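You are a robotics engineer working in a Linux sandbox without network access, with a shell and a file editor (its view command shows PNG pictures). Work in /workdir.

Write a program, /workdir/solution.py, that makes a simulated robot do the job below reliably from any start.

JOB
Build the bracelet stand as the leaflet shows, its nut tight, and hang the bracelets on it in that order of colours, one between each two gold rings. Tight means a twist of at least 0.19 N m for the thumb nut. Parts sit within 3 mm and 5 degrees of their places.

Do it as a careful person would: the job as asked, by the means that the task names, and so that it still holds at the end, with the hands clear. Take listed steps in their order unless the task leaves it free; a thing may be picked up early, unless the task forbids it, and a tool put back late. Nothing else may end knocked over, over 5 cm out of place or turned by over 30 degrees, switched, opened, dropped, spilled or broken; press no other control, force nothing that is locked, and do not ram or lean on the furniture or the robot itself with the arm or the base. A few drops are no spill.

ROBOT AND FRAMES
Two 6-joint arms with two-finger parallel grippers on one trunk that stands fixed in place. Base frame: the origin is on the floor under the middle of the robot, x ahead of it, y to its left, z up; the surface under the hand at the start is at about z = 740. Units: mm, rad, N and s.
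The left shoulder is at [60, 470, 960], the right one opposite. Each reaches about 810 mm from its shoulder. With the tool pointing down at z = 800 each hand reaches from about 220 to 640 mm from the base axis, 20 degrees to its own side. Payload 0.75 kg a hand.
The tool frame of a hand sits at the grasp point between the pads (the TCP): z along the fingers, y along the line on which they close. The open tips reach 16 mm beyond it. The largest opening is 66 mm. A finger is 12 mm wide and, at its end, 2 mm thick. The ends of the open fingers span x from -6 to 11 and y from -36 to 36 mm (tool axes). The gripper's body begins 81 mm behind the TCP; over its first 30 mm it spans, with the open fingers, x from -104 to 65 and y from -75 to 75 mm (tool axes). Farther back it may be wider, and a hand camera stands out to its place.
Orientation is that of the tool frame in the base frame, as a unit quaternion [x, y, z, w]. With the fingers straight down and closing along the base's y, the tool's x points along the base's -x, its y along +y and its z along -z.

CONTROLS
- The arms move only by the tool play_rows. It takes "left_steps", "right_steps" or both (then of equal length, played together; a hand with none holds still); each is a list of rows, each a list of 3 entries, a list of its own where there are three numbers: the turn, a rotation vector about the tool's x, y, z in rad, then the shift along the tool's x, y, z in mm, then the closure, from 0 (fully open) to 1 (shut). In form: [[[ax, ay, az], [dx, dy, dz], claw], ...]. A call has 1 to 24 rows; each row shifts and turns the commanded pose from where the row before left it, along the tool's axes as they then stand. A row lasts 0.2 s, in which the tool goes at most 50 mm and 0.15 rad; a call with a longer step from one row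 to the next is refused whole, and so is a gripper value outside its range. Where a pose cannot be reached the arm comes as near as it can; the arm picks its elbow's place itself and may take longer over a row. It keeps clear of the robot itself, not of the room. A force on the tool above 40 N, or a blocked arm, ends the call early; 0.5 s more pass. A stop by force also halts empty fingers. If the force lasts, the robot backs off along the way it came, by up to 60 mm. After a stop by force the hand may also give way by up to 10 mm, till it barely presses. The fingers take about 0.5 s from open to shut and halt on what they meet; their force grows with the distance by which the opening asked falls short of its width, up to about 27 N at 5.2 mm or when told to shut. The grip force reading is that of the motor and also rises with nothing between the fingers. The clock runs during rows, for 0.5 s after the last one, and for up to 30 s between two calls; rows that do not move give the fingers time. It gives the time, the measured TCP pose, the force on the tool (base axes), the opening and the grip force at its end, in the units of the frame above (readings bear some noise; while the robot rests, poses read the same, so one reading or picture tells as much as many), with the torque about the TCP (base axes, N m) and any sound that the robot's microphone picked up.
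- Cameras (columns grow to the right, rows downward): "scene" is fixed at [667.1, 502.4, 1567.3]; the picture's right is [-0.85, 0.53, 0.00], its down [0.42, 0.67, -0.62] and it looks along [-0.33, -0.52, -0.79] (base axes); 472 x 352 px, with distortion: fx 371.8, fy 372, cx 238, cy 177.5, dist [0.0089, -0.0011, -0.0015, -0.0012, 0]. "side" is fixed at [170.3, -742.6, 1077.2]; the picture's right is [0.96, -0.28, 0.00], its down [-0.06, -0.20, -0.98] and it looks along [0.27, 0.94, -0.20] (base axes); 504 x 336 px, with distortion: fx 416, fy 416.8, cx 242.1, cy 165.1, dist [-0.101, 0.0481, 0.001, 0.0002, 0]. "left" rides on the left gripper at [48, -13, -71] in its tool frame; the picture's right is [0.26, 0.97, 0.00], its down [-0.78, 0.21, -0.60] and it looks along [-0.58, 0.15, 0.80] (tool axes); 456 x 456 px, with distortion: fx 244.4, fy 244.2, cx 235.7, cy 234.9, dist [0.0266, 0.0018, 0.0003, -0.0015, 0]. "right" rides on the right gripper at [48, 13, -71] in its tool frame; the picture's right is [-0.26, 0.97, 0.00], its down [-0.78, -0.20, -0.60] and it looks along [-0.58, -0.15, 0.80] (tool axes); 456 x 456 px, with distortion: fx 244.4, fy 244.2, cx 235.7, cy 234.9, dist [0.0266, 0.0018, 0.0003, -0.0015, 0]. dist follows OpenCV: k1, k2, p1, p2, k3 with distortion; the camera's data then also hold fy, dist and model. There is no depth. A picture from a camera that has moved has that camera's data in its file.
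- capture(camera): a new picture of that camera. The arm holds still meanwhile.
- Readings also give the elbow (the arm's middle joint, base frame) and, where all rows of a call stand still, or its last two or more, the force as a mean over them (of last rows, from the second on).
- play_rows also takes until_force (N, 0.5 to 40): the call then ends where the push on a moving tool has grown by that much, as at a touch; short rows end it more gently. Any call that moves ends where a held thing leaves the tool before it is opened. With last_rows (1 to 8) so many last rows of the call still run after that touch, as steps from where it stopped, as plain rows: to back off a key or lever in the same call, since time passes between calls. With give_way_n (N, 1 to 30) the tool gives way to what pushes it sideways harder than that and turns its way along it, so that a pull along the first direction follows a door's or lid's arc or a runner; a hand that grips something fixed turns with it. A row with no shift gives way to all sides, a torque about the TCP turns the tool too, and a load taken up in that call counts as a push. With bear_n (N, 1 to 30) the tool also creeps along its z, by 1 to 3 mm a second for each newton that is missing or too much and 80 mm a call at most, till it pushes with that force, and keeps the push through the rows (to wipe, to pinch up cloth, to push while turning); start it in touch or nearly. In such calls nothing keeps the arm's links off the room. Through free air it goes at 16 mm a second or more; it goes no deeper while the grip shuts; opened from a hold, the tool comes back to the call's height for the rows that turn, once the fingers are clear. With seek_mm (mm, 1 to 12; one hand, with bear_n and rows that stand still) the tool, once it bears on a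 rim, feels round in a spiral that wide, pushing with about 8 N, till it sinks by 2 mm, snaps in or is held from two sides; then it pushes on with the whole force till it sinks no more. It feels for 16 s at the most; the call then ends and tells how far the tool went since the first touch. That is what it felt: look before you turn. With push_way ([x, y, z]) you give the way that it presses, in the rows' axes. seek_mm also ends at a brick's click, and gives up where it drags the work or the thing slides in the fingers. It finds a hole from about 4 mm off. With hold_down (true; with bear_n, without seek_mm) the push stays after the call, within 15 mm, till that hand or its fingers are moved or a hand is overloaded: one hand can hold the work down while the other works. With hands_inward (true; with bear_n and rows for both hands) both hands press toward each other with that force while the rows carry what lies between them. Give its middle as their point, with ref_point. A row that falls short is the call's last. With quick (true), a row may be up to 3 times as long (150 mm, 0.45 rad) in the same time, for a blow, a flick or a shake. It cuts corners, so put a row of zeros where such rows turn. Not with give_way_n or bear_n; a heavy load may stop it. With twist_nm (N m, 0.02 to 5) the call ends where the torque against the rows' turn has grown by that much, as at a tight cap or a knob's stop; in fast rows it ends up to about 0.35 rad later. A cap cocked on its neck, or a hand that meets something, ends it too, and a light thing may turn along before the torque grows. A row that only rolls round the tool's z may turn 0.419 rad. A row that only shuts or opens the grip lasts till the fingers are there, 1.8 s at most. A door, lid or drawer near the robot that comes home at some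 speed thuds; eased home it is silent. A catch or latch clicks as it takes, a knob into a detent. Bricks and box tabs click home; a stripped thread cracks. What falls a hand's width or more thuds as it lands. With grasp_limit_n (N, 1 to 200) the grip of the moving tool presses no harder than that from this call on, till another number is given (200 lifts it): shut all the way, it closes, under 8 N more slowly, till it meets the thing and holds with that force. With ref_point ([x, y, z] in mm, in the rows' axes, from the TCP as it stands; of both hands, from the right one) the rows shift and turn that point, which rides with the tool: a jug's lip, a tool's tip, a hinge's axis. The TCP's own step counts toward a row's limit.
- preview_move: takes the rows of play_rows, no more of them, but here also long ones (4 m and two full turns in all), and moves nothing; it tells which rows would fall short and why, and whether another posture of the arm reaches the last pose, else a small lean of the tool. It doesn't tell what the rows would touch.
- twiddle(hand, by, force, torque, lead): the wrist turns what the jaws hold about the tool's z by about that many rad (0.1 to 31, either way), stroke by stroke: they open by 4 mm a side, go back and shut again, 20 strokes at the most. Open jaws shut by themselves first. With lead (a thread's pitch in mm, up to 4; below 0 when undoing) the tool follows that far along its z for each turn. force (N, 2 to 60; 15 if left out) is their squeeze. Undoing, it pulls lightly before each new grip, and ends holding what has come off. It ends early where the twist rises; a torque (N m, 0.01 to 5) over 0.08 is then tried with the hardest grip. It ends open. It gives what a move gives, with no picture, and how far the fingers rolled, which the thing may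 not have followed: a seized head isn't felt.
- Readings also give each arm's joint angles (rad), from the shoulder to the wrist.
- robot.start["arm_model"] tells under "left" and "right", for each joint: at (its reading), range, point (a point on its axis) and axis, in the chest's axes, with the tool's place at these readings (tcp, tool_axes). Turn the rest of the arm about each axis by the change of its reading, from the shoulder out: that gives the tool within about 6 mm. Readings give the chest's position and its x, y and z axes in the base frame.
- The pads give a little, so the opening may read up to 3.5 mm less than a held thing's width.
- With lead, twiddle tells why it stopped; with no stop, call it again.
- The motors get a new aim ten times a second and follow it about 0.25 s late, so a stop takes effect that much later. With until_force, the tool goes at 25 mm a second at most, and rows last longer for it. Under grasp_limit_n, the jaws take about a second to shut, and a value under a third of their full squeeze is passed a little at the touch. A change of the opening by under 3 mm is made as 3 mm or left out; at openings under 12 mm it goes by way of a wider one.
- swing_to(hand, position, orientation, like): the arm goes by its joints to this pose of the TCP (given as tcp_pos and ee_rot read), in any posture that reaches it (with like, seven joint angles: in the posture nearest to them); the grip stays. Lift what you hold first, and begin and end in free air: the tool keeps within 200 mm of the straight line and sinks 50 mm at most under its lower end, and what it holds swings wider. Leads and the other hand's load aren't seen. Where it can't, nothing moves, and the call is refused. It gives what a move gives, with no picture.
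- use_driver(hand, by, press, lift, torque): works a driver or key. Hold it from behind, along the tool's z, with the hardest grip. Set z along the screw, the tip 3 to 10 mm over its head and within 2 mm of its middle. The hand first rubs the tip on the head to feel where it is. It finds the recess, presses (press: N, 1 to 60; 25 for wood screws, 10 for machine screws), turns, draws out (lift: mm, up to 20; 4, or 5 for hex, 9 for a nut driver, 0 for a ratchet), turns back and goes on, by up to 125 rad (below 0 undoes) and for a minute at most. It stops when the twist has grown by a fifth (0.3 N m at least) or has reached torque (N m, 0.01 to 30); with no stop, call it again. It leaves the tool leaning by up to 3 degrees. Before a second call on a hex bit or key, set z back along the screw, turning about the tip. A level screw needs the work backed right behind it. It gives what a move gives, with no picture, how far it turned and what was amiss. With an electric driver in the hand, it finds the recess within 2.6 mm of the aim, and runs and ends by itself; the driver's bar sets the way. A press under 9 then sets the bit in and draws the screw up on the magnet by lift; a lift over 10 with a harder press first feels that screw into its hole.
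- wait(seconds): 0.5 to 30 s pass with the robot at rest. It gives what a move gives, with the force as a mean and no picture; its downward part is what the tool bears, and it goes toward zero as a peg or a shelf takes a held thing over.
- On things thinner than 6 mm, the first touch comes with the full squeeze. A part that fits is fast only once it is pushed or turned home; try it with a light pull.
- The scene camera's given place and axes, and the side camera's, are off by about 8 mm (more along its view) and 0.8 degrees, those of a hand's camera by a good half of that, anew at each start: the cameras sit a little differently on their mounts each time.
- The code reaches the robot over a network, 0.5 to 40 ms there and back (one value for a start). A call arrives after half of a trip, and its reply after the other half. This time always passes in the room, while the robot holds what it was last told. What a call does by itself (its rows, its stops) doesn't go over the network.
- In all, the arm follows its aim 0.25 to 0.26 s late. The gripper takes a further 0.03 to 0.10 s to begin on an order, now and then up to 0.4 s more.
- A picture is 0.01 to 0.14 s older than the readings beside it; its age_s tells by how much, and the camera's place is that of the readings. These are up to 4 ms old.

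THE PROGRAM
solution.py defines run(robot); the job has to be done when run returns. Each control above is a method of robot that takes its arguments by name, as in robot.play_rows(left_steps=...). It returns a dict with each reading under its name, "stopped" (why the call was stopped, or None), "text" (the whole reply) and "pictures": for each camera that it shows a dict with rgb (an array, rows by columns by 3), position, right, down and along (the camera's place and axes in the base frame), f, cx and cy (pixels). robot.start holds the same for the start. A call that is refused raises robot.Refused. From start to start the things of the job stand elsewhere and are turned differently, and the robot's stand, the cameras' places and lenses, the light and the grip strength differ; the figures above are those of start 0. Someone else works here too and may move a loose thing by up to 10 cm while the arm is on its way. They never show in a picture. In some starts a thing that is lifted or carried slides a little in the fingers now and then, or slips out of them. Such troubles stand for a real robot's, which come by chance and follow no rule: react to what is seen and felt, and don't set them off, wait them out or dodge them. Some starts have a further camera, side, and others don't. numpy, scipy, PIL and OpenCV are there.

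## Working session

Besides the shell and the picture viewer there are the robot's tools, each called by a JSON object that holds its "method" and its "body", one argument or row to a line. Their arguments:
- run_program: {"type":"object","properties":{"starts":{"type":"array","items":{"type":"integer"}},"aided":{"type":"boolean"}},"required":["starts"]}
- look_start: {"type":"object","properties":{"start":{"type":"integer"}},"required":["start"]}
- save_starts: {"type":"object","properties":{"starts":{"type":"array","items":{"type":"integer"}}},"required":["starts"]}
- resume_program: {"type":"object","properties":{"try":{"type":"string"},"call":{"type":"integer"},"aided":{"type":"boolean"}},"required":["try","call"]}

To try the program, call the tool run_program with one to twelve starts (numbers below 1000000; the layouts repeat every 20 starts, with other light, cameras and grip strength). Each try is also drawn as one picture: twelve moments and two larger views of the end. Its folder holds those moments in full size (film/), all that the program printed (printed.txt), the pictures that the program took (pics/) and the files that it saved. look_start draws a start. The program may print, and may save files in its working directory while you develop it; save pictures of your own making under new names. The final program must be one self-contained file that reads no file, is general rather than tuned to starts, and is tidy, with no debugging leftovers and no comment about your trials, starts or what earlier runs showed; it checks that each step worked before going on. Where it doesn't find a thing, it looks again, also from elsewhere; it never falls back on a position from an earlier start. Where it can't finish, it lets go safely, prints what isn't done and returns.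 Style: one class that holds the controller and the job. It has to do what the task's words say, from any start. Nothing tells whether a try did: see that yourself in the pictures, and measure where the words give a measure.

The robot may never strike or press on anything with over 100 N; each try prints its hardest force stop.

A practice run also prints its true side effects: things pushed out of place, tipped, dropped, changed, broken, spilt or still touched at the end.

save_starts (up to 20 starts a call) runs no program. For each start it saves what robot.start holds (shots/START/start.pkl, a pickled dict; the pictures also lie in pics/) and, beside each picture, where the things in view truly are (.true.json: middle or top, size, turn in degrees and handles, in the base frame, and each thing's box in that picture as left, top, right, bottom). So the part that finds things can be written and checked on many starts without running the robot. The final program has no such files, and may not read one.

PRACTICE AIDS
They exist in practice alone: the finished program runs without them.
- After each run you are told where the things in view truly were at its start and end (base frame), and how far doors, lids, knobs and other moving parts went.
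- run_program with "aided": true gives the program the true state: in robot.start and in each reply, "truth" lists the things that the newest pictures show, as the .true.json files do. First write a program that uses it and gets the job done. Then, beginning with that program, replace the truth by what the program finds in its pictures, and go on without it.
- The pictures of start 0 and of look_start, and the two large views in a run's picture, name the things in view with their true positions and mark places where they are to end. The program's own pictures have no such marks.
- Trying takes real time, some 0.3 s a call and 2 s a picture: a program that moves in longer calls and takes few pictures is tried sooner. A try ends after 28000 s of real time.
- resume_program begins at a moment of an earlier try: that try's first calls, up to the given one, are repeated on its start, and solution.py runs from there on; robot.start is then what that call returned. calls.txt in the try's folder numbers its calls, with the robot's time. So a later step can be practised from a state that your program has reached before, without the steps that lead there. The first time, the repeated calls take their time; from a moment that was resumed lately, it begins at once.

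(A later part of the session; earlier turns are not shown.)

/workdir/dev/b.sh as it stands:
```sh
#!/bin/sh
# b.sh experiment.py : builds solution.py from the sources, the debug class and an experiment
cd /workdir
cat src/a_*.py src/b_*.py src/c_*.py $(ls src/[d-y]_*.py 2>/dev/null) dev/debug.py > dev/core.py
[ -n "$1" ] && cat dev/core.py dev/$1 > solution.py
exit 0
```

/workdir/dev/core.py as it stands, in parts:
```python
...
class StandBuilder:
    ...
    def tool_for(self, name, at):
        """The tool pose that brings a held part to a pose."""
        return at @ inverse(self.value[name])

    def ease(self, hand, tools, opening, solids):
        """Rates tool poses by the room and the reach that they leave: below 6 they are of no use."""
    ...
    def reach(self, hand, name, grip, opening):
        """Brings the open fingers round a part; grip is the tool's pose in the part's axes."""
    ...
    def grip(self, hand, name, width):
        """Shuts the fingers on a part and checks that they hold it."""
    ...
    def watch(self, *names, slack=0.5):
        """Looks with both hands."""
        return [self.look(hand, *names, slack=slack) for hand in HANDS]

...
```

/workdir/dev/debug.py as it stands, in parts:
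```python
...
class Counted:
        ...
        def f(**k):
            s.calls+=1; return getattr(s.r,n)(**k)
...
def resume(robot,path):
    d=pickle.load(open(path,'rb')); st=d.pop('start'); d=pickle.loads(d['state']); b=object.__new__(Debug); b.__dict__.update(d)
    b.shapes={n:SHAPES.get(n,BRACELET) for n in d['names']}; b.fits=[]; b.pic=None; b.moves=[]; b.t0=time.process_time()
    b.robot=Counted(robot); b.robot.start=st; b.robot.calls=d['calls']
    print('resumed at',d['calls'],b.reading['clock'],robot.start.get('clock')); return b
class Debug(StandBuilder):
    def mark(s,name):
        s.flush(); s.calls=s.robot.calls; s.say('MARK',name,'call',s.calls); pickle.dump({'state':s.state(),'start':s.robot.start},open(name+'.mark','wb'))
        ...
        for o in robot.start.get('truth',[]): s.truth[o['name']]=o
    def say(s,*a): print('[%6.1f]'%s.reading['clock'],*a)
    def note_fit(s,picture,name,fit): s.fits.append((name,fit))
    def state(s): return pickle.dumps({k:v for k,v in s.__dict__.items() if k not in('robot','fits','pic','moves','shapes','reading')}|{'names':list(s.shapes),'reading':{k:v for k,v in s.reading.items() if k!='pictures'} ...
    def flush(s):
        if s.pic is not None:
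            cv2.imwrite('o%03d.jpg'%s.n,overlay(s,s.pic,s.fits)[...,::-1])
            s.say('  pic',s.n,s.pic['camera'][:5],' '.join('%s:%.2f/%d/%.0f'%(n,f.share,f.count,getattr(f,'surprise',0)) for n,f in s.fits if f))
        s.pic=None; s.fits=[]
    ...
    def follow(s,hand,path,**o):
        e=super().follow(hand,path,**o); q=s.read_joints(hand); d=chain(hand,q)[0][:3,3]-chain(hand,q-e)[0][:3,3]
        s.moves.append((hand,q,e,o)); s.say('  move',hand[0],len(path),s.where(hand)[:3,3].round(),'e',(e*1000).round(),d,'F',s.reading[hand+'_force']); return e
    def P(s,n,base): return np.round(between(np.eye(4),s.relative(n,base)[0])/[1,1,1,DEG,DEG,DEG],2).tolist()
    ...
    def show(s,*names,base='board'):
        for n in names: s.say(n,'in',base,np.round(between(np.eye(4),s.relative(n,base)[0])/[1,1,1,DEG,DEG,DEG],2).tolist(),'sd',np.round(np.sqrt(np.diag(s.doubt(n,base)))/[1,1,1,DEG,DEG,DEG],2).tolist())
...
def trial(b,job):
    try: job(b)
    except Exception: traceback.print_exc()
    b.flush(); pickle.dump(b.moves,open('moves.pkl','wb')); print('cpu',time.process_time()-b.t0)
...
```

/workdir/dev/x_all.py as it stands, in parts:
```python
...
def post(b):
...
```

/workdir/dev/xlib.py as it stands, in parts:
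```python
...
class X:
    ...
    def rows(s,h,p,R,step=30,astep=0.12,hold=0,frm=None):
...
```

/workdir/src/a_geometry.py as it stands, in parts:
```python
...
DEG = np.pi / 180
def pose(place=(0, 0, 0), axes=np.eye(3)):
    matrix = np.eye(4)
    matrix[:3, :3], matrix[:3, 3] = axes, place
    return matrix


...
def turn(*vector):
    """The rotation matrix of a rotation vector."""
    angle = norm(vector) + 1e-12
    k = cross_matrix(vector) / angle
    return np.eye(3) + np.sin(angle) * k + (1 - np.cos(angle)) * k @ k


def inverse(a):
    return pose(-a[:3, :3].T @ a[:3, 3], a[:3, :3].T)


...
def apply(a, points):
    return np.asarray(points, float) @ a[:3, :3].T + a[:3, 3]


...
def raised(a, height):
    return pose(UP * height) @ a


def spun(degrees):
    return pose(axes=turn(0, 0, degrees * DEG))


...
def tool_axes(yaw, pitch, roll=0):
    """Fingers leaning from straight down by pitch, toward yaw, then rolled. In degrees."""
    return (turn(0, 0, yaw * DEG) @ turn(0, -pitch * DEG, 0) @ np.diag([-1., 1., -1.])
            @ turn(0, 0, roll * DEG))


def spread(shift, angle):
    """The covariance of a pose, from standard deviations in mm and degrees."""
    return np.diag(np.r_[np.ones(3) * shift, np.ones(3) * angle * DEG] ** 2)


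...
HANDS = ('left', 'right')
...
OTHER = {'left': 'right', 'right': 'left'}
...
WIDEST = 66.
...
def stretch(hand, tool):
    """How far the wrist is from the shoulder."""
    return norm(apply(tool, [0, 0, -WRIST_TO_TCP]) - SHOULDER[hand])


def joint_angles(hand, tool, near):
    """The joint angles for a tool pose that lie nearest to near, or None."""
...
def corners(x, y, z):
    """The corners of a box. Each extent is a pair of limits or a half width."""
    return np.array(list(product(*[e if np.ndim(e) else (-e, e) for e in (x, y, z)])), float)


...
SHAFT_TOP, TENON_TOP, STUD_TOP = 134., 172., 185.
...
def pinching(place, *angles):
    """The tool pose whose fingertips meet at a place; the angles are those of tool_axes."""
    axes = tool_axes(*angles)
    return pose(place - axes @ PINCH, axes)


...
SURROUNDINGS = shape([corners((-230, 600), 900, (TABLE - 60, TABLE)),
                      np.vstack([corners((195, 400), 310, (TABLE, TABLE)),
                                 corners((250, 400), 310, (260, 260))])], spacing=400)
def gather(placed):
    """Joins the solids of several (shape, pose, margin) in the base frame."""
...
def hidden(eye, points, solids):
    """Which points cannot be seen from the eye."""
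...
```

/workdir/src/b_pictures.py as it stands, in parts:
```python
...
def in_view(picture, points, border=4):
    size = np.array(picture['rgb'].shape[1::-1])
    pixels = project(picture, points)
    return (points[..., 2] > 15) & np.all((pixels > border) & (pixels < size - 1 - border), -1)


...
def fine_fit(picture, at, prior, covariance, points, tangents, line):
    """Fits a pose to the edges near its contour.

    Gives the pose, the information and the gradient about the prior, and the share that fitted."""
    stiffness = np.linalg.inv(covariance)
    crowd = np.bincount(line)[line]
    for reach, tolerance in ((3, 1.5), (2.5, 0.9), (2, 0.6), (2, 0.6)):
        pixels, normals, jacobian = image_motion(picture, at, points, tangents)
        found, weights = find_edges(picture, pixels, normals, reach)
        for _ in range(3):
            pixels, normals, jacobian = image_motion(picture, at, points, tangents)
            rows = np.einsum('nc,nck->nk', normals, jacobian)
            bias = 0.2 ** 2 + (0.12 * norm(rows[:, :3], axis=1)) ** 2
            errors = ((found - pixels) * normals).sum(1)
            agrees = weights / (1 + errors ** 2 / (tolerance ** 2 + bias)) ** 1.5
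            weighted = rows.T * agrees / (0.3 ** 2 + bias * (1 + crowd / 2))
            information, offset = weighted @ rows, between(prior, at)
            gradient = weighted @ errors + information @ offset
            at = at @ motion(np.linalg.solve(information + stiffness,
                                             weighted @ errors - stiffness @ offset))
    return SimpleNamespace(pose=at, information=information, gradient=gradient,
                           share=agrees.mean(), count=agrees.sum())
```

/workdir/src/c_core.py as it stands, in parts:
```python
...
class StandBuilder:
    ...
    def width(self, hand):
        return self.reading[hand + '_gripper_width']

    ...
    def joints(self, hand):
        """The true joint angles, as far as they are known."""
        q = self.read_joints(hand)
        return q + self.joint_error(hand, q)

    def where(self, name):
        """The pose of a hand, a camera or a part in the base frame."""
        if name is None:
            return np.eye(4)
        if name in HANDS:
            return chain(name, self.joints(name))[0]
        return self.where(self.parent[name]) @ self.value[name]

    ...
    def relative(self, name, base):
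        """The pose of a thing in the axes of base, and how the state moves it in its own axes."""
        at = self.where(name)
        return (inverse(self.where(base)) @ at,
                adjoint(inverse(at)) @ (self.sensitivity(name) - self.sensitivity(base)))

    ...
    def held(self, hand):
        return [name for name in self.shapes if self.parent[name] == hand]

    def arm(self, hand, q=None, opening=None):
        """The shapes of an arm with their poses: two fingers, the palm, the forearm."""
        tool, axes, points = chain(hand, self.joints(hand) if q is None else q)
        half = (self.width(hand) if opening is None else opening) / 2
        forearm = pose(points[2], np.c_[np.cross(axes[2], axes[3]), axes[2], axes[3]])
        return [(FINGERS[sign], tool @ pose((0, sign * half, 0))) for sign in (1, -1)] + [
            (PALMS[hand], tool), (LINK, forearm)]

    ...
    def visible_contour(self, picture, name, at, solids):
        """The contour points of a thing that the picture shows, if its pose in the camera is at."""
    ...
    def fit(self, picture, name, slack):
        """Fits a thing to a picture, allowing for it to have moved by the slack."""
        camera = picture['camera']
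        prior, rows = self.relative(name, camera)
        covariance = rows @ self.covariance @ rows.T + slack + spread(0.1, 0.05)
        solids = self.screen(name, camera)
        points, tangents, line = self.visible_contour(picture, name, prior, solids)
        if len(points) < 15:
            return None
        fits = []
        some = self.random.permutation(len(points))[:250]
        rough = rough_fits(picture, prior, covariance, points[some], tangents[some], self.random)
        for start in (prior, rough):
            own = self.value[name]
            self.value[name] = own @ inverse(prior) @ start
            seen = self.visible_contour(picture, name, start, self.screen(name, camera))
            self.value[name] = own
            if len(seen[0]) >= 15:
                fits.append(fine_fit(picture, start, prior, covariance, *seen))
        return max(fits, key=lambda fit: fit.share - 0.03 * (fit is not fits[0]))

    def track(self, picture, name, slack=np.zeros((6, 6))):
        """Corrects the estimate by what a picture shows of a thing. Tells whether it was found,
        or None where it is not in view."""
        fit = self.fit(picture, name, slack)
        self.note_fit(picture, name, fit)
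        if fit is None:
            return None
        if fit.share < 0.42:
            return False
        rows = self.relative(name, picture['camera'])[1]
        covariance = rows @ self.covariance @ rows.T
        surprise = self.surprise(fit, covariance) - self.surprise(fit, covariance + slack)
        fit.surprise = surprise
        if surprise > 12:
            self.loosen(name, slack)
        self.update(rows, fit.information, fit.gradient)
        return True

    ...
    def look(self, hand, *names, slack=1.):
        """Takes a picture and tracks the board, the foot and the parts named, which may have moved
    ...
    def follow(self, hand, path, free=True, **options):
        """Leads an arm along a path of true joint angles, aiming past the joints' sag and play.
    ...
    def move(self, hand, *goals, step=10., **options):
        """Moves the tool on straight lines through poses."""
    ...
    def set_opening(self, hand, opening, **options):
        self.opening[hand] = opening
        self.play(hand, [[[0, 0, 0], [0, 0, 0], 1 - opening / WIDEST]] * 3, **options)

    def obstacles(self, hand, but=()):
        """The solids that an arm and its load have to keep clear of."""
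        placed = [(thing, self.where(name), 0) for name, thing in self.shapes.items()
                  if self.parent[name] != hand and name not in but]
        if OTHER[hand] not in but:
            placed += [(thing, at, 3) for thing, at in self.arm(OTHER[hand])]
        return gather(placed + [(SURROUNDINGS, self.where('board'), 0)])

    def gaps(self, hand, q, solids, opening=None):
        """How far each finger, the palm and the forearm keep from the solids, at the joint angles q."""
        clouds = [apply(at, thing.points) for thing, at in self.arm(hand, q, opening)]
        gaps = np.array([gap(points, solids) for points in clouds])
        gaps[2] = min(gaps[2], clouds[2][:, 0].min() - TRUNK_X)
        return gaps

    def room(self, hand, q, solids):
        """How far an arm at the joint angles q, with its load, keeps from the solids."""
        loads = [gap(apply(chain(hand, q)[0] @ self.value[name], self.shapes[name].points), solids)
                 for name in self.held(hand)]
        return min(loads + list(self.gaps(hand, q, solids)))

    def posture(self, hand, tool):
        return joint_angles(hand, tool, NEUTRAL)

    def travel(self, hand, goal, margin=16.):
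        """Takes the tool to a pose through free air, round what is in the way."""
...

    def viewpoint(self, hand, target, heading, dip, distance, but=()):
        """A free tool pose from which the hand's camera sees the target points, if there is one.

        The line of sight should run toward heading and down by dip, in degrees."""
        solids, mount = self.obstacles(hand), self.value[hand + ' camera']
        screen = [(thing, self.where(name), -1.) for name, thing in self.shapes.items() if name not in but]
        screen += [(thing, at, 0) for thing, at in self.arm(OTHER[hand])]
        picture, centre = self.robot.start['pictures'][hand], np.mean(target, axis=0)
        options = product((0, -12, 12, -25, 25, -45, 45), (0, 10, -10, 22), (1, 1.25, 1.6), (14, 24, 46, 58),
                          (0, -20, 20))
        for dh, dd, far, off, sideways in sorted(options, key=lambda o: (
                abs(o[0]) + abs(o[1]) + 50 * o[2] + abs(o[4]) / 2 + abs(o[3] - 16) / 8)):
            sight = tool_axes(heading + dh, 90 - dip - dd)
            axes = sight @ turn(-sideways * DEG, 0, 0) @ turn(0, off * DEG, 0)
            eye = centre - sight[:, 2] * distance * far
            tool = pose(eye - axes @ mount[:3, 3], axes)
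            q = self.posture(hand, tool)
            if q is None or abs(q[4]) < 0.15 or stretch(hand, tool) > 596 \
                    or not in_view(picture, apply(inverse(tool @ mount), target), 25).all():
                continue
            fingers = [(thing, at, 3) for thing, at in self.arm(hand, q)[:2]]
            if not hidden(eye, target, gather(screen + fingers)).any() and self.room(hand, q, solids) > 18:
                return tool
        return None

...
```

```bash
cd /workdir; cat runs/015_start3/printed.txt | cut -c1-170 | tail -n +20
```

```text
[  47.0]   pic 11 left  board:0.86/99/0 foot:0.76/63/-2 post:0.70/123/-0
[  47.0]   pic 12 right board:0.66/18/0 foot:0.75/13/8 post:0.82/152/-12
[  49.4]   move r 6 [494.  30. 859.] e [ -1.   0.  -5. -24.   3.  15.] [0.6 1.1 1.4] F [0.5, 0.5, 2.5]
[  51.1]   move r 4 [494.  30. 854.] e [ -1.   1.  -1. -21.  -6.  18.] [0.8 0.4 1.1] F [1.3, 1.3, 1.3]
[  51.1]   pic 13 left  board:0.86/86/0 foot:0.74/58/-11 post:0.70/126/-1
[  51.1]   pic 14 right board:0.69/17/0 foot:0.86/27/4 post:0.81/153/-8
[  54.0]   move r 8 [493.  29. 846.] e [-1. -4. -0. -5.  6.  8.] [ 0.3 -0.2  2. ] F [-4.7, -3.8, 6.2]
[  54.0]   pic 15 left  board:0.84/76/0 foot:0.77/58/-12 post:0.75/127/5
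[  54.0]   pic 16 right board:0.63/17/0 foot:0.75/27/1 post:0.78/148/3
[  54.0] PECK post [-0.03, -0.4, -0.85, 0.1, 0.9, -0.33]
[  56.2]   move r 5 [493.  29. 857.] e [ -3.  -1.   1. -14.   3.  17.] [ 0.5 -0.9 -0.4] F [3.2, 4.6, -4.4]
[  57.9]   move r 4 [494.  28. 851.] e [-3. -1.  1. -3.  5.  3.] [ 0.7 -1.2 -0.4] F [-3.9, -5.3, 1.6]
[  57.9]   pic 17 left  board:0.86/86/0 foot:0.76/58/-13 post:0.72/129/-0
[  57.9]   pic 18 right board:0.62/15/0 foot:0.79/27/-1 post:0.78/151/2
[  60.6]   move r 7 [495.  30. 849.] e [ -3.  -7.  -6.  10.   8. -12.] [ 2.8 -0.2  5.4] F [-5.0, -4.0, 3.1]
[  60.6]   pic 19 left  board:0.86/82/0 foot:0.78/59/-13 post:0.67/109/30
[  60.6]   pic 20 right board:0.33/8/0 foot:0.54/19/3 post:0.68/133/1
[  60.6] PECK post [0.77, -1.27, 0.58, -1.11, 1.24, 0.15]
[  62.6]   move r 4 [493.  30. 857.] e [ -3.   3.  -7. -11.   8.  11.] [ 1.6  0.  -0.4] F [5.8, 4.9, -4.3]
[  64.3]   move r 4 [493.  29. 851.] e [-1.  1. -2.  9.  3. -8.] [ 0.9 -0.6 -0.6] F [1.1, 1.0, 1.5]
[  64.3]   pic 21 left  board:0.88/88/0 foot:0.78/60/-14 post:0.71/127/1
[  64.3]   pic 22 right board:0.53/11/0 foot:0.72/23/8 post:0.74/145/-8
[  67.0]   move r 7 [493.  30. 847.] e [ -0.  -7.   3.  16.  -3. -14.] [ 0.9 -0.7  3.5] F [-1.1, -1.7, 5.0]
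[  67.0]   pic 23 left  board:0.87/76/0 foot:0.78/60/-13 post:0.70/118/7
[  67.0]   pic 24 right board:0.56/11/0 foot:0.66/22/2 post:0.67/131/7
[  67.0] PECK post [0.58, -1.0, 0.15, 0.05, 0.51, -0.48]
[  69.1]   move r 4 [491.  31. 856.] e [ 1. -1.  0.  1.  3.  3.] [-0.6  0.2 -0.2] F [4.9, 4.6, -5.1]
[  70.8]   move r 4 [490.  30. 849.] e [ 1.  0.  2. -4.  3.  0.] [-1.2 -0.1 -1.6] F [-3.4, -4.7, 2.0]
[  70.8]   pic 25 left  board:0.87/83/0 foot:0.83/60/-14 post:0.68/123/-1
[  70.8]   pic 26 right board:0.68/16/0 foot:0.64/21/-4 post:0.71/139/-4
[  73.2]   move r 6 [492.  31. 844.] e [  2.   1.  -4.  15.  -2. -16.] [0.4 0.8 1.1] F [-3.8, -3.5, 2.0]
[  73.2]   pic 27 left  board:0.78/59/0 foot:0.83/58/-13 post:0.69/118/8
[  73.2]   pic 28 right board:0.32/6/0 foot:0.57/22/8 post:0.65/126/23
[  73.2] PECK post [0.3, -0.09, -4.84, -0.7, 0.68, 0.07]
[  76.0]   move r 8 [491.  30. 829.] e [  0.  -4.   0.  11.   3. -14.] [ 0.4 -0.2  1.7] F [0.0, 0.5, 2.4]
[  76.0]   pic 29 left  board:0.40/6/0 foot:0.75/54/-14 post:0.80/124/-0
[  76.0]   pic 30 right board:0.69/15/0 foot:0.53/27/4 post:0.71/131/14
[  76.0] post in foot [-0.69, 0.1, -18.4, 0.36, 0.31, -0.04] sd [0.35, 0.31, 0.39, 0.14, 0.17, 0.27]
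[  77.7]   pic 31 left  foot:0.84/53/-13 post:0.82/128/-0
[  77.7]   pic 32 right board:0.78/16/0 foot:0.62/31/-2 post:0.72/148/0
[  77.7] post in foot [-0.81, 0.29, -18.56, 0.36, 0.16, 0.25] sd [0.16, 0.21, 0.16, 0.11, 0.1, 0.33]
[  80.8]   move r 9 [462.   2. 847.] e [-0. -0.  0.  2. -9. -2.] [0.8 0.1 1.8] F [4.3, 5.6, -4.3]
[  80.8]   pic 33 left  board:0.88/95/0 foot:0.83/60/-14 post:0.74/128/57
[  80.8]   pic 34 right board:0.85/32/0 foot:0.88/43/4 post:0.80/142/8
[  80.8] post in foot [-0.74, 0.15, -19.11, -0.04, -0.34, 0.37] sd [0.16, 0.2, 0.13, 0.08, 0.08, 0.28]
[  88.9]   move r 31 [ 301. -342. 1058.] e [-3. -4. 10.  7. -6. -5.] [-1.4 -0.4 -2.4] F [3.8, 1.5, 1.5]
[  88.9] MARK post call 65
[  88.9] [-inf, np.float64(9.777426465588816), np.float64(-10.011912778485112), np.float64(-3.692796187438262)]
[  98.8]   move l 33 [522. 364. 807.] e [ -3.   1.   8. -16.   2.  14.] [-1.5 -3.3  0. ] F [1.4, -0.2, 2.0]
[  98.8]   pic 35 left  board:0.81/139/0 foot:0.88/25/7 sleeve:0.76/46/-10
[ 101.3]   move l 7 [521. 343. 787.] e [-2.  6. -5.  3.  7.  4.] [-0.8 -1.  -1.3] F [-1.5, 0.6, 3.2]
[ 101.3]   pic 36 left  board:0.71/76/0 foot:0.79/24/4 sleeve:0.60/55/-7
[ 104.4]   move l 10 [521. 325. 773.] e [  1.   2.  -6.   7.   8. -12.] [-0.1  0.5  0.4] F [-5.2, 0.4, 1.8]
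[ 104.4]   pic 37 left  board:0.79/56/0 foot:0.47/14/-2 sleeve:0.67/61/2
[ 105.8]   pic 38 left  board:0.89/35/0 foot:0.75/13/-2 sleeve:0.70/68/6
[ 105.8] width 31.3
[ 109.5]   move l 13 [525. 323. 818.] e [-2.  3. -7. -1. -3.  0.] [ 2.2 -0.7  0.1] F [6.7, -0.1, -5.0]
[ 109.5]   pic 39 left  board:0.75/128/0 sleeve:0.71/73/-16
[ 109.5] sleeve in left [7.81, -0.04, 17.1, 90.29, -88.93, -52.96] sd [0.15, 0.38, 0.14, 0.21, 0.26, 0.35]
[ 119.3]   move l 39 [486.  37. 990.] e [ 0.  4. -9.  2.  1. -3.] [ 1.2 -1.4  1.3] F [-0.7, -1.3, 1.7]
[ 126.5]   move r 28 [452. -28. 947.] e [  2.   0.  -4. -14.   1.   8.] [-0.8  0.3 -0.4] F [-4.3, -4.0, 1.0]
[ 126.5]   pic 40 right board:0.77/91/0 foot:0.93/13/17 post:0.66/60/-6 sleeve:0.35/15/0
[ 126.5]   pic 41 left  post:0.60/24/-1 sleeve:0.73/74/-4
[ 126.5]   pic 42 right board:0.78/93/0 post:0.67/60/-7 sleeve:0.28/10/0
[ 126.5] sleeve in post [1.93, -1.45, 216.39, -0.23, -0.58, -90.29] sd [0.21, 0.66, 0.36, 0.24, 0.29, 0.4]
[ 130.2]   move l 11 [484.  37. 960.] e [ 3. -4. -0. -3. -5.  6.] [1.1 0.4 2.1] F [0.7, -1.4, 1.7]
[ 130.2]   pic 43 left  post:0.67/56/-2 sleeve:0.75/76/0
[ 130.2]   pic 44 right board:0.73/88/0 post:0.67/59/45 sleeve:0.51/8/41
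[ 130.2] sleeve in post [-0.93, 0.06, 186.67, 0.09, -1.13, -90.5] sd [0.83, 0.34, 0.32, 0.79, 0.58, 0.6]
[ 134.1]   move l 13 [485.  35. 930.] e [  1.  -8.   3.   7.  -7. -15.] [ 0.5 -0.9  4.3] F [-0.7, 1.0, 4.5]
[ 136.2]   move l 6 [485.  38. 924.] e [ 3. -9.  3. -0.  1. -8.] [1.  1.7 4. ] F [-1.8, 2.8, 4.4]
[ 136.2]   pic 45 left  post:0.66/65/-1 sleeve:0.66/57/30
[ 136.2]   pic 46 right board:0.73/88/0 foot:0.96/16/5 post:0.70/40/-3 sleeve:0.23/6/0
[ 139.5]   move l 10 [487.  38. 916.] e [  5.  -5. -10.  -9.   3. -19.] [3.  0.9 5.3] F [-1.8, 2.5, 6.6]
[ 139.5]   pic 47 left  post:0.77/75/-1 sleeve:0.65/55/-10
[ 139.5]   pic 48 right board:0.69/83/0 foot:0.86/17/11 post:0.75/41/-3 sleeve:0.26/6/0
[ 139.5] PECK sleeve [3.14, 0.58, 143.18, -1.27, -1.67, -88.99]
[ 141.7]   move l 5 [485.  38. 922.] e [ 5.  4.  1. -1.  5.  4.] [ 2.2  3.6 -2.4] F [1.9, -0.6, -4.2]
[ 143.4]   move l 4 [486.  36. 920.] e [  6.   2.  -7.   1.   2. -20.] [3.2 1.3 1.5] F [-2.7, 4.8, 4.5]
[ 143.4]   pic 49 left  post:0.68/70/-1 sleeve:0.67/57/-13
[ 143.4]   pic 50 right board:0.59/72/0 foot:0.89/16/25 post:0.67/40/-3 sleeve:0.27/7/0
[ 146.2]   move l 8 [485.  33. 916.] e [  6.  -8.  -3.   0.  -2. -22.] [3.  1.  5.8] F [-2.2, 4.4, 7.5]
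[ 146.2]   pic 51 left  post:0.78/81/-1 sleeve:0.67/57/-13
[ 146.2]   pic 52 right board:0.77/93/0 foot:0.92/18/24 post:0.76/42/9 sleeve:0.30/8/0
[ 146.2] PECK sleeve [2.76, -2.46, 143.66, -1.19, -1.85, -89.99]
[ 148.2]   move l 4 [485.  35. 923.] e [ 4.  2. -0.  2. -1. 13.] [ 1.6  1.4 -0.7] F [1.4, -1.4, -5.1]
[ 150.0]   move l 4 [485.  34. 922.] e [ 4. -4. -2.  4. -3. -7.] [2.3 0.4 3.5] F [-0.5, 2.0, 4.1]
[ 150.0]   pic 53 left  post:0.66/66/-1 sleeve:0.69/59/-14
[ 150.0]   pic 54 right board:0.77/93/0 foot:0.92/16/-4 post:0.69/43/7 sleeve:0.28/7/0
[ 153.0]   move l 9 [485.  34. 915.] e [  4.  -5.  -5.  -2.  -1. -25.] [2.3 0.2 4.8] F [0.1, 1.8, 6.2]
[ 153.0]   pic 55 left  post:0.76/75/-1 sleeve:0.65/54/-14
[ 153.0]   pic 56 right board:0.78/95/0 foot:0.85/16/-6 post:0.78/42/-2 sleeve:0.31/8/0
[ 153.0] PECK sleeve [3.13, 0.09, 142.28, -1.35, -1.77, -89.01]
[ 155.3]   move l 5 [483.  37. 923.] e [ 2. -1.  5. -5.  5.  7.] [ 0.   3.  -1.3] F [1.4, -0.3, -4.5]
[ 157.0]   move l 4 [485.  33. 921.] e [  2.   4. -15.  -8.   6.   2.] [ 2.1 -0.6  2.3] F [-2.7, 6.5, 3.1]
[ 157.0]   pic 57 left  post:0.68/72/-1 sleeve:0.66/57/-14
[ 157.0]   pic 58 right board:0.75/91/0 foot:0.90/17/-0 post:0.68/41/29 sleeve:0.21/5/0
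[ 160.0]   move l 9 [486.  34. 917.] e [  7.  -8.  -4.   7.  -7. -26.] [4.  0.  6.6] F [-0.5, 1.9, 7.1]
[ 160.0]   pic 59 left  post:0.74/77/0 sleeve:0.66/56/-13
[ 160.0]   pic 60 right board:0.78/95/0 foot:0.85/17/-6 post:0.76/43/-3 sleeve:0.25/7/0
[ 160.0] PECK sleeve [2.17, -0.13, 143.95, -1.05, -1.91, -89.23]
[ 162.0]   move l 4 [483.  36. 922.] e [ 3. -2.  8.  2. -1.  4.] [ 0.5  2.5 -1.5] F [1.7, 0.0, -4.1]
[ 163.7]   move l 4 [483.  33. 921.] e [  1.  -3.  -1.   1.  -1. -11.] [ 0.7 -0.1  2.6] F [-4.1, 7.6, 4.6]
[ 163.7]   pic 61 left  post:0.70/71/-1 sleeve:0.66/56/-13
[ 163.7]   pic 62 right board:0.79/95/0 foot:0.94/16/-6 post:0.70/44/-5 sleeve:0.27/7/0
[ 166.7]   move l 9 [484.  33. 917.] e [  2.  -9.  -4.   3.  -2. -27.] [ 1.7 -0.7  7.1] F [-0.5, 0.9, 7.6]
[ 166.7]   pic 63 left  post:0.75/76/-1 sleeve:0.66/55/-13
[ 166.7]   pic 64 right board:0.78/95/0 foot:0.87/18/-4 post:0.76/43/1 sleeve:0.28/7/0
[ 166.7] PECK sleeve [1.75, -1.56, 144.62, -1.18, -1.97, -89.37]
[ 169.0]   move l 5 [482.  35. 923.] e [-0. -1.  4. -0.  1.  3.] [-0.7  0.8 -0.7] F [1.0, 0.3, -3.5]
[ 170.7]   move l 4 [483.  33. 921.] e [ -0.  -2.  -5.  -2.  -1. -10.] [ 0.4 -1.2  2.7] F [-3.6, 6.8, 5.7]
[ 170.7]   pic 65 left  post:0.72/72/-1 sleeve:0.68/58/-15
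[ 170.7]   pic 66 right board:0.79/95/0 foot:0.93/16/-7 post:0.71/44/12 sleeve:0.26/7/0
[ 173.5]   move l 8 [483.  32. 917.] e [ -0.  -8.  -3.   7.  -3. -29.] [ 1.  -1.8  6.7] F [0.1, 1.6, 8.3]
[ 173.5]   pic 67 left  post:0.75/77/-1 sleeve:0.64/55/-14
[ 173.5]   pic 68 right board:0.77/94/0 foot:0.83/17/-6 post:0.76/40/21 sleeve:0.27/7/0
[ 173.5] PECK sleeve [1.81, -2.45, 144.68, -0.87, -1.91, -89.65]
[ 175.6]   move l 4 [483.  35. 921.] e [ 3.  3.  3.  4. -2.  1.] [ 1.   1.4 -2.5] F [2.0, -0.7, -4.8]
[ 177.1]   move l 3 [483.  34. 919.] e [ 1. -1. -2. -1.  1.  2.] [0.6 0.2 1.1] F [-2.6, 6.7, 4.2]
[ 177.1]   pic 69 left  post:0.73/74/-1 sleeve:0.66/55/-14
[ 177.1]   pic 70 right board:0.76/93/0 foot:0.92/18/-5 post:0.68/42/13 sleeve:0.27/7/0
[ 180.0]   move l 8 [485.  31. 918.] e [  3.  -7. -11.  -2.   0. -15.] [ 2.5 -1.1  7.5] F [-3.2, 5.9, 7.1]
[ 180.0]   pic 71 left  post:0.78/80/-1 sleeve:0.66/57/-13
[ 180.0]   pic 72 right board:0.74/92/0 foot:0.86/18/6 post:0.74/43/-4 sleeve:0.31/8/0
[ 180.0] PECK sleeve [1.46, -2.42, 144.36, -0.98, -1.5, -89.34]
[ 182.0]   move l 4 [482.  34. 921.] e [-0.  2.  6.  4. -1.  2.] [-0.5  0.8 -2.7] F [3.2, -4.1, -3.9]
[ 183.5]   move l 3 [483.  33. 919.] e [  0.  -2.   2.   4.  -2. -15.] [ 0.2 -0.1  1. ] F [-4.1, 7.1, 5.0]
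[ 183.5]   pic 73 left  post:0.73/74/-1 sleeve:0.66/56/-14
[ 183.5]   pic 74 right board:0.79/96/0 foot:0.91/17/-8 post:0.74/45/20 sleeve:0.25/6/0
[ 186.3]   move l 8 [484.  32. 917.] e [  2. -10.  -6.   1.   0. -23.] [ 2.  -0.6  7.9] F [-2.0, 3.7, 7.8]
[ 186.3]   pic 75 left  post:0.75/76/-1 sleeve:0.65/55/-13
[ 186.3]   pic 76 right board:0.74/92/0 foot:0.90/17/6 post:0.78/45/-3 sleeve:0.28/7/0
[ 186.3] PECK sleeve [0.85, -1.42, 144.44, -1.01, -1.72, -89.04]
[ 188.4]   move l 4 [482.  34. 923.] e [-1. -2.  1. -0.  2. 13.] [-0.6 -0.1  0.6] F [4.7, -6.1, -4.3]
[ 190.1]   move l 4 [483.  32. 920.] e [ -1.  -2.  -3.   5.  -7. -13.] [ 0.2 -2.7  2.5] F [-0.8, 3.3, 5.2]
[ 190.1]   pic 77 left  post:0.73/72/-0 sleeve:0.67/57/-15
[ 190.1]   pic 78 right board:0.76/92/0 foot:0.91/18/-1 post:0.81/47/6 sleeve:0.15/4/0
[ 193.1]   move l 9 [485.  34. 915.] e [  2.  -7.  -3.   2.  -0. -18.] [ 1.6 -0.2  5.6] F [-2.1, 6.6, 8.1]
[ 193.1]   pic 79 left  post:0.80/76/-1 sleeve:0.67/57/-14
[ 193.1]   pic 80 right board:0.67/83/0 foot:0.86/17/27 post:0.74/42/-3 sleeve:0.31/8/0
[ 193.1] PECK sleeve [2.06, -0.11, 143.85, -0.92, -1.5, -89.72]
[ 195.2]   move l 4 [483.  36. 922.] e [ 3. -2.  5. -1.  4.  4.] [ 0.7  3.1 -0.7] F [0.3, 0.8, -3.4]
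[ 196.9]   move l 4 [484.  32. 919.] e [  3.   1. -11.  -7.   1.   6.] [ 1.9 -0.6  2.2] F [-4.0, 8.0, 4.8]
[ 196.9]   pic 81 left  post:0.72/74/-1 sleeve:0.67/55/-14
[ 196.9]   pic 82 right board:0.64/79/0 foot:0.86/18/-4 post:0.75/46/28 sleeve:0.19/5/0
[ 199.9]   move l 9 [484.  31. 915.] e [  2.  -6.  -9.   2.  -1. -25.] [ 2.5 -1.4  6.8] F [0.0, 1.5, 8.6]
[ 199.9]   pic 83 left  post:0.73/74/-1 sleeve:0.66/55/-14
[ 199.9]   pic 84 right board:0.62/77/0 foot:0.86/18/-6 post:0.78/45/8 sleeve:0.26/7/0
[ 199.9] PECK sleeve [0.49, -2.06, 144.06, -1.12, -1.86, -89.13]
[ 202.2]   move l 5 [481.  33. 919.] e [-1.  3.  1. -4.  1.  5.] [-0.9  0.3 -2.4] F [3.6, -3.8, -3.0]
[ 203.7]   move l 3 [482.  32. 918.] e [-1. -4.  1.  1. -3. -4.] [-0.4 -1.1  2.3] F [-1.0, 3.3, 5.0]
[ 203.7]   pic 85 left  post:0.66/65/-1 sleeve:0.67/57/-15
[ 203.7]   pic 86 right board:0.60/73/0 foot:0.87/17/6 post:0.74/48/95 sleeve:0.20/5/0
[ 206.6]   move l 8 [482.  32. 914.] e [  2.  -6.  -6.  -0.  -3. -17.] [ 1.7 -1.4  5.8] F [0.6, 1.6, 7.2]
[ 206.6]   pic 87 left  post:0.80/75/-1 sleeve:0.66/57/-14
[ 206.6]   pic 88 right board:0.64/79/0 foot:0.85/17/-6 post:0.76/45/73 sleeve:0.31/8/0
[ 206.6] PECK sleeve [-0.35, -0.31, 144.18, -1.0, -1.67, -89.37]
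[ 208.6]   move l 4 [481.  34. 918.] e [-1.  1.  7.  2.  2.  3.] [-1.3  1.3 -2.9] F [0.6, 2.2, -4.1]
[ 210.1]   move l 3 [482.  32. 916.] e [-1.  2. -7. -3.  5. -5.] [-0.  -0.9  0.9] F [-3.6, 8.2, 5.8]
[ 210.1]   pic 89 left  post:0.69/69/-1 sleeve:0.67/58/-15
[ 210.1]   pic 90 right board:0.66/83/0 foot:0.87/19/-7 post:0.76/47/10 sleeve:0.23/6/0
[ 212.7]   move l 7 [483.  32. 913.] e [  1.  -5.  -6.   2.  -3. -21.] [ 1.4 -1.7  5.5] F [-0.7, 1.9, 7.8]
[ 212.7]   pic 91 left  post:0.79/74/-1 sleeve:0.65/54/-14
[ 212.7]   pic 92 right board:0.73/91/0 foot:0.85/18/-2 post:0.79/45/4 sleeve:0.25/6/0
[ 212.7] PECK sleeve [1.54, -1.72, 143.66, -0.99, -1.63, -89.62]
[ 214.8]   move l 4 [482.  34. 918.] e [ 1.  3.  3.  0. -2.  1.] [ 0.1  1.  -2.9] F [1.9, 0.0, -4.6]
[ 216.3]   move l 3 [483.  32. 917.] e [ 1.  1. -4.  3. -2. -8.] [ 1.2 -0.8  1.4] F [-3.4, 8.7, 4.2]
[ 216.3]   pic 93 left  post:0.74/73/-1 sleeve:0.67/57/-15
[ 216.3]   pic 94 right board:0.65/81/0 foot:0.85/18/-5 post:0.77/50/11 sleeve:0.22/6/0
[ 218.9]   move l 7 [482.  31. 912.] e [  2.  -4.  -6.   4.  -5. -20.] [ 2.1 -1.6  4.9] F [-0.1, 1.3, 6.1]
[ 218.9]   pic 95 left  post:0.79/75/-1 sleeve:0.64/54/-14
[ 218.9]   pic 96 right board:0.67/82/0 foot:0.86/18/-4 post:0.76/46/27 sleeve:0.24/5/0
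[ 218.9] PECK sleeve [1.83, -2.2, 143.45, -0.86, -1.6, -89.7]
[ 221.0]   move l 4 [481.  33. 920.] e [-1.  1.  2.  2.  2. -0.] [-0.4  0.3 -1. ] F [3.0, -2.2, -4.1]
[ 222.7]   move l 4 [481.  31. 918.] e [-1. -3. -2.  2. -3. -9.] [ 0.  -1.7  2.7] F [-1.9, 6.3, 6.1]
[ 222.7]   pic 97 left  post:0.69/68/-1 sleeve:0.66/56/-14
[ 222.7]   pic 98 right board:0.66/80/0 foot:0.86/18/-6 post:0.74/48/-4 sleeve:0.27/5/0
[ 225.5]   move l 8 [482.  29. 913.] e [ -2.  -6.  -7.   2.  -3. -20.] [ 0.2 -3.3  6.3] F [-2.0, 4.8, 7.7]
[ 225.5]   pic 99 left  post:0.71/74/-1 sleeve:0.64/54/-14
[ 225.5]   pic 100 right board:0.60/75/0 foot:0.87/18/1 post:0.73/44/43 sleeve:0.18/4/0
[ 225.5] PECK sleeve [0.03, -2.7, 144.2, -0.91, -1.81, -89.71]
Traceback (most recent call last):
  File "solution.py", line 1094, in trial
    try: job(b)
         ~~~^^^
  File "solution.py", line 1164, in job
    survey(b); post(b); sleeve(b); bar(b)
                        ~~~~~~^^^
  File "solution.py", line 1133, in sleeve
    b.insert('left','sleeve','post',at(SHAFT_TOP+8))
    ~~~~~~~~^^^^^^^^^^^^^^^^^^^^^^^^^^^^^^^^^^^^^^^^
  File "solution.py", line 1015, in insert
    raise Mishap(f'the {name} does not go in')
<run_path>.Mishap: the sleeve does not go in
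cpu 19.209998469000002
```

```bash
cd /workdir/dev; cat > pv.py <<'EOF'
import sys,cv2,numpy as np,glob
run=glob.glob('/workdir/runs/%s_*'%sys.argv[1])[0] if '_' not in sys.argv[1] else '/workdir/runs/'+sys.argv[1]
cols=int(sys.argv[2]); size=int(sys.argv[3]); ims=[]
for n in sys.argv[4:]:
    im=cv2.imread('%s/o%03d.jpg'%(run,int(n))); im=cv2.resize(im,(size,size),interpolation=cv2.INTER_AREA)
    cv2.putText(im,n,(size-45,size-8),0,.6,(0,255,255),2); ims.append(im)
while len(ims)%cols: ims.append(ims[0]*0)
cv2.imwrite('/workdir/v/a.png',np.vstack([np.hstack(ims[i:i+cols]) for i in range(0,len(ims),cols)]))
EOF
python3 pv.py 015 3 640 37 41 42 45 46 47
```

```text
(no output)
```

View /workdir/v/a.png

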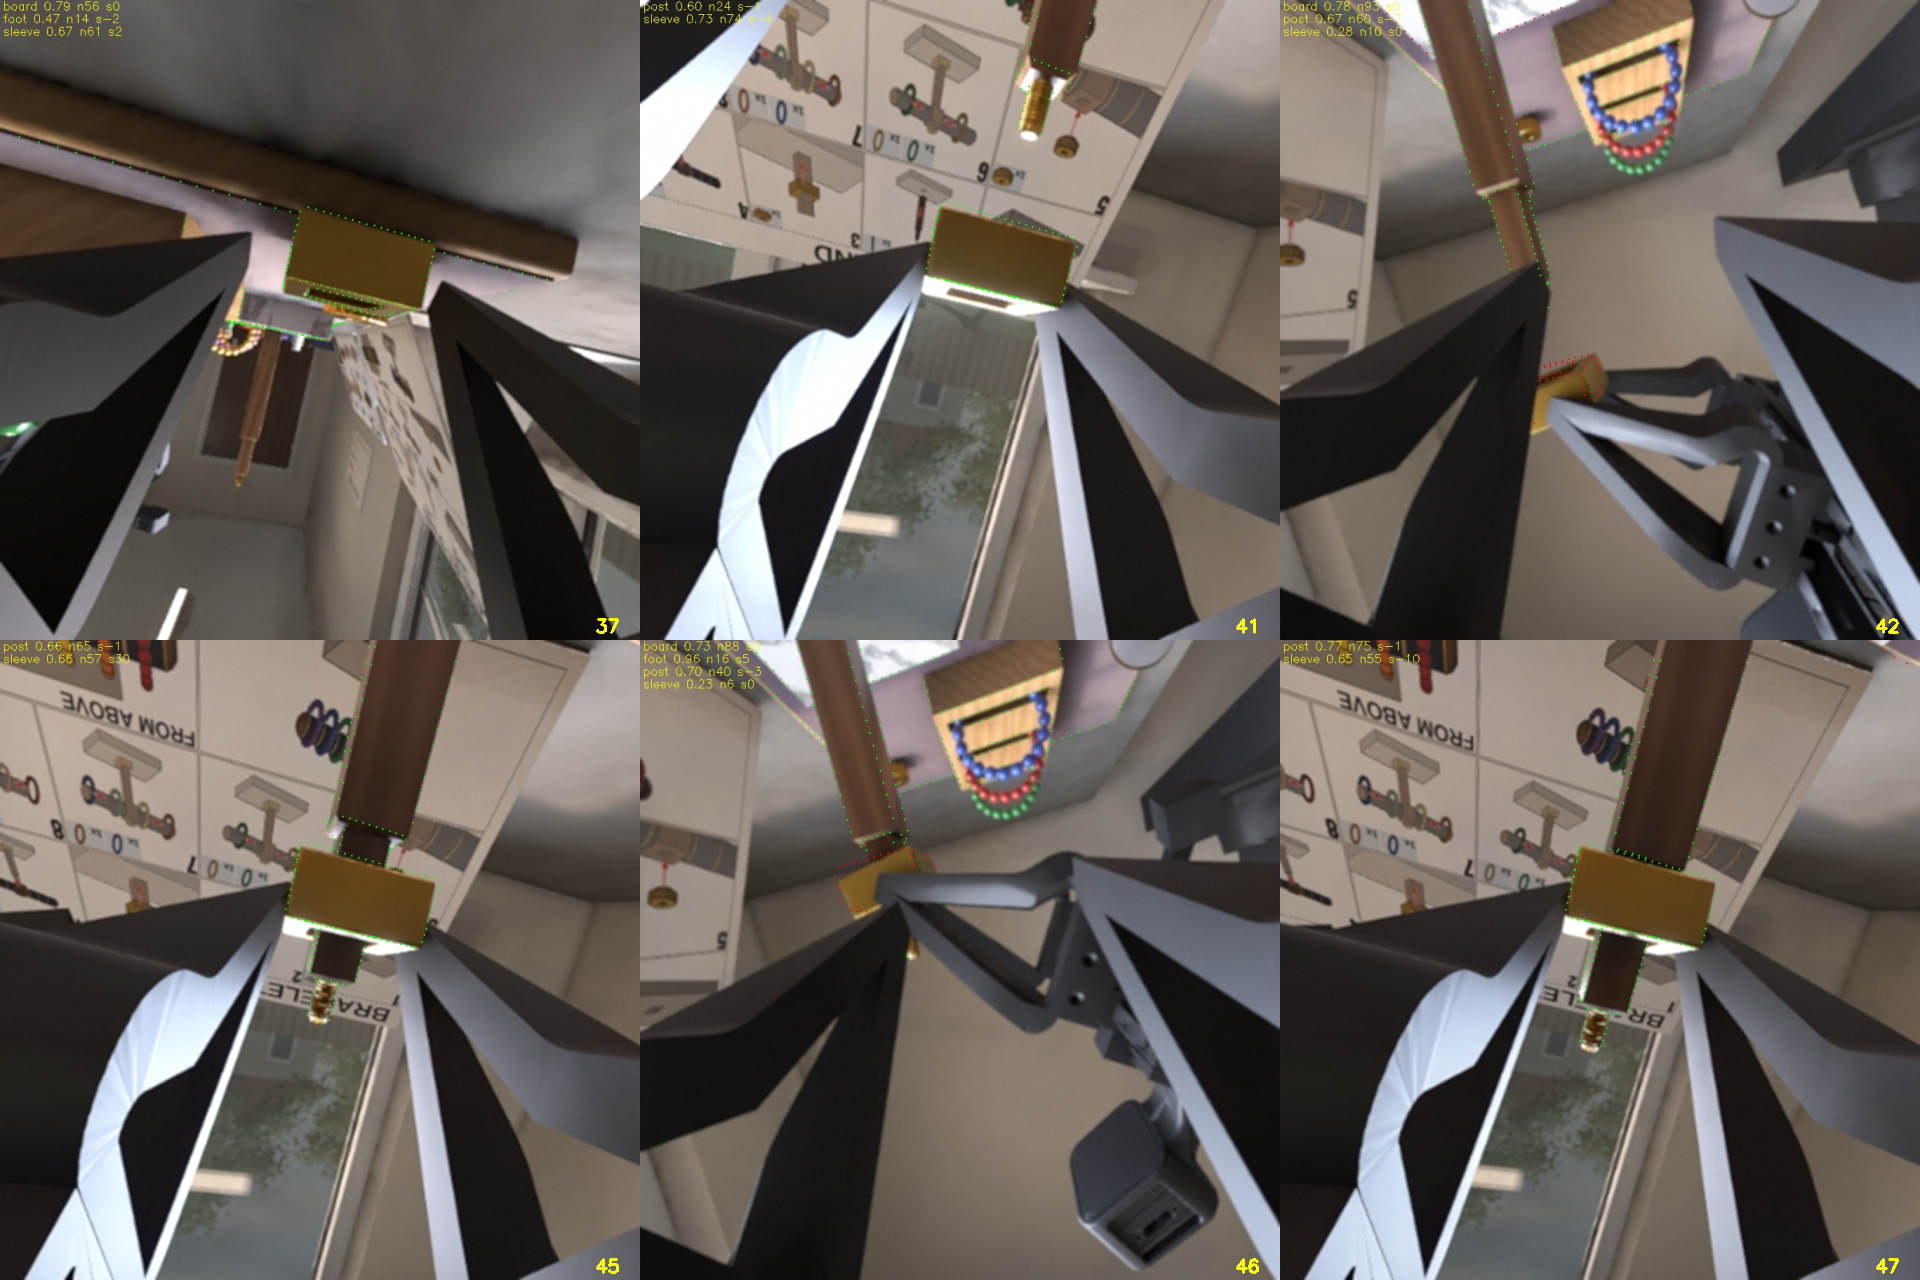

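```bash
cd /workdir; python3 - <<'EOF'
s=open('src/c_core.py').read()
a=s.index("    def viewpoint(self")
s=s[:a]+'''    def viewpoint(self, hand, target, heading, dip, distance, but=(), others=()):
        """A free tool pose from which the hand's camera sees the target points, if there is one.

        The line of sight should run toward heading and down by dip, in degrees. The other hand may
        go on to the poses others, of which the first is the one to be watched."""
        other, mount = OTHER[hand], self.value[hand + ' camera']
        postures = [self.posture(other, tool) for tool in others] + [self.joints(other)]
        solids = self.obstacles(hand, postures=postures)
        screen = [(thing, self.where(name), -1.) for name, thing in self.shapes.items() if name not in but]
        screen += [(thing, at, 0) for thing, at in self.arm(other, postures[0])[2:]]
        picture, centre = self.robot.start['pictures'][hand], np.mean(target, axis=0)
        options = product((0, -12, 12, -25, 25, -45, 45), (0, 10, -10, 22), (1, 1.2, 1.45, 1.8),
                          (8, 16, 24, 46, 58), (0, -20, 20))
        for dh, dd, far, off, sideways in sorted(options, key=lambda o: (
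                abs(o[0]) + abs(o[1]) + 50 * o[2] + abs(o[4]) / 2 + abs(o[3] - 16) / 8)):
            sight = tool_axes(heading + dh, 90 - dip - dd)
            axes = sight @ turn(-sideways * DEG, 0, 0) @ turn(0, off * DEG, 0)
            eye = centre - sight[:, 2] * distance * far
            tool = pose(eye - axes @ mount[:3, 3], axes)
            q = self.posture(hand, tool)
            if q is None or abs(q[4]) < 0.15 or stretch(hand, tool) > 596 \\
                    or not in_view(picture, apply(inverse(tool @ mount), target), 15).all():
                continue
            fingers = [(thing, at, 4) for thing, at in self.arm(hand, q)[:2]]
            if not hidden(eye, target, gather(screen + fingers)).any() and self.room(hand, q, solids) > 18:
                return tool
        return None

    def view(self, hand, target, heading, dip, distance, *names, slack=1., others=()):
        """Goes and looks at points from a direction."""
        if not self.held(hand) and self.opening[hand] < WIDEST:
            self.set_opening(hand, WIDEST)
        tool = self.viewpoint(hand, np.reshape(target, (-1, 3)), heading, dip, distance, names, others)
        if tool is None:
            return dict.fromkeys(names)
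        self.travel(hand, tool)
        return self.look(hand, *names, slack=slack)
'''
a=s.index("    def obstacles(self"); b=s.index("    def gaps(self")
s=s[:a]+'''    def obstacles(self, hand, but=(), postures=(None,)):
        """The solids that an arm and its load have to keep clear of, with the other arm as it
        stands or in the given postures."""
        other = OTHER[hand]
        placed = [(thing, self.where(name), 0) for name, thing in self.shapes.items()
                  if self.parent[name] not in HANDS and name not in but]
        for q in postures:
            parts = self.arm(other, q)
            placed += [(thing, at, 3) for thing, at in parts]
            placed += [(self.shapes[name], parts[2][1] @ self.value[name], 0)
                       for name in self.held(other) if name not in but]
        return gather(placed + [(SURROUNDINGS, self.where('board'), 0)])

'''+s[b:]
s=s.replace('''        rows = self.relative(name, picture['camera'])[1]
        covariance = rows @ self.covariance @ rows.T
        surprise''','''        rows = self.relative(name, picture['camera'])[1]
        covariance = rows @ self.covariance @ rows.T
        damping = np.linalg.inv(np.eye(6) + fit.information @ range_doubt(fit.pose, fit.centre))
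        fit.information, fit.gradient = damping @ fit.information, damping @ fit.gradient
        surprise''')
s=s.replace('''        covariance = rows @ self.covariance @ rows.T + slack + spread(0.1, 0.05)
        solids = self.screen(name, camera)
        points, tangents, line = self.visible_contour(picture, name, prior, solids)
        if len(points) < 15:
            return None
''','''        points, tangents, line = self.visible_contour(picture, name, prior, self.screen(name, camera))
        if len(points) < 15:
            return None
        covariance = rows @ self.covariance @ rows.T + slack + spread(0.5, 0.1)
''')
open('src/c_core.py','w').write(s)
s=open('src/b_pictures.py').read()
s=s.replace("share=agrees.mean(), count=agrees.sum())\n",'''centre=points.mean(0), share=agrees.mean(), count=agrees.sum())


def range_doubt(at, centre):
    """The covariance of what a fit gets wrong however often it is made: the distance of a thing,
    which it takes from its size."""
    sight = np.r_[centre - inverse(at)[:3, 3], 0, 0, 0]
    return np.outer(sight, sight) * 0.015 ** 2
''')
open('src/b_pictures.py','w').write(s)
s=open('dev/debug.py').read()
s=s.replace("""            s.say('  pic',s.n""","""            s.note('  pic',s.n""").replace("s.say('  move'","s.note('  move'")
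s=s.replace("    def say(s,*a): print('[%6.1f]'%s.reading['clock'],*a)\n","    def say(s,*a): print('[%6.1f]'%s.reading['clock'],*a); s.note(*a)\n    def note(s,*a): print('[%6.1f]'%s.reading['clock'],*a,file=open('log.txt','a'))\n")
s=s.replace("    except Exception: traceback.print_exc()","    except Exception as e: print('FAILED',repr(e),[f.name+':'+str(f.lineno) for f in traceback.extract_tb(e.__traceback__)])")
open('dev/debug.py','w').write(s)
EOF
cat > dev/x_sl.py <<'EOF'
def run(robot): trial(resume(robot,'/workdir/runs/015_start3/post.mark'),job)
def job(b):
    S=b.where('sleeve'); solids=b.obstacles('left',but=('sleeve',),postures=())
    G=[spun(90*k)@pinching((0,0,1),0,52) for k in range(4)]
    E=[b.ease('left',[S@g,S@g@pose((0,0,-55))],52,solids) for g in G]; b.say(E)
    k=int(np.argmax(E))
    b.reach('left','sleeve',G[k],52)
    b.grip('left','sleeve',32); b.say('width',b.width('left'))
    b.move('left',raised(b.where('left'),45),step=5); b.look('left','sleeve'); b.show('sleeve',base='left')
    at=lambda z,o=(0,0):pose((*o,z))@spun(-90*k)
    hover=lambda z,o=(0,0):b.tool_for('sleeve',b.where('post')@at(z,o))
    b.travel('left',hover(STUD_TOP+30))
    b.view('right',apply(b.where('post'),corners(16,16,(115,165))),80,10,140,'post','sleeve',others=[hover(z) for z in (142,180,100,60,27)])
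    b.watch('post','sleeve'); b.show('sleeve',base='post')
    b.move('left',hover(STUD_TOP+10),step=5); b.watch('post','sleeve'); b.show('sleeve',base='post')
    b.move('left',hover(STUD_TOP-15),step=5); b.watch('post','sleeve'); b.show('sleeve',base='post')
    m=SHAFT_TOP+8; b.mark('sleevehover')
    for i in range(20):
        b.move('left',hover(m+9),step=4,free=False); b.move('left',hover(m+3.5),step=3); b.watch('post','sleeve'); h=b.P('sleeve','post')
        if i%2: b.move('left',hover(m-4.5),step=2,free=False)
        else:
            path=[hover(m+3.5-7*j/4) for j in range(1,5)]+[hover(m-3.5-j/16,2.5*min(1,j/10,(20-j)/3)*np.array([np.cos(j*.9),np.sin(j*.9)])) for j in range(1,21)]
            q=b.joints('left'); b.follow('left',[joint_angles('left',t,q) for t in path[:22]],free=False)
        b.watch('post','sleeve'); p=b.P('sleeve','post'); b.say('peck' if i%2 else 'WIGG',h[:3],p,p[2]<m-2.2)
EOF
dev/b.sh x_sl.py
```

```text
(no output)
```

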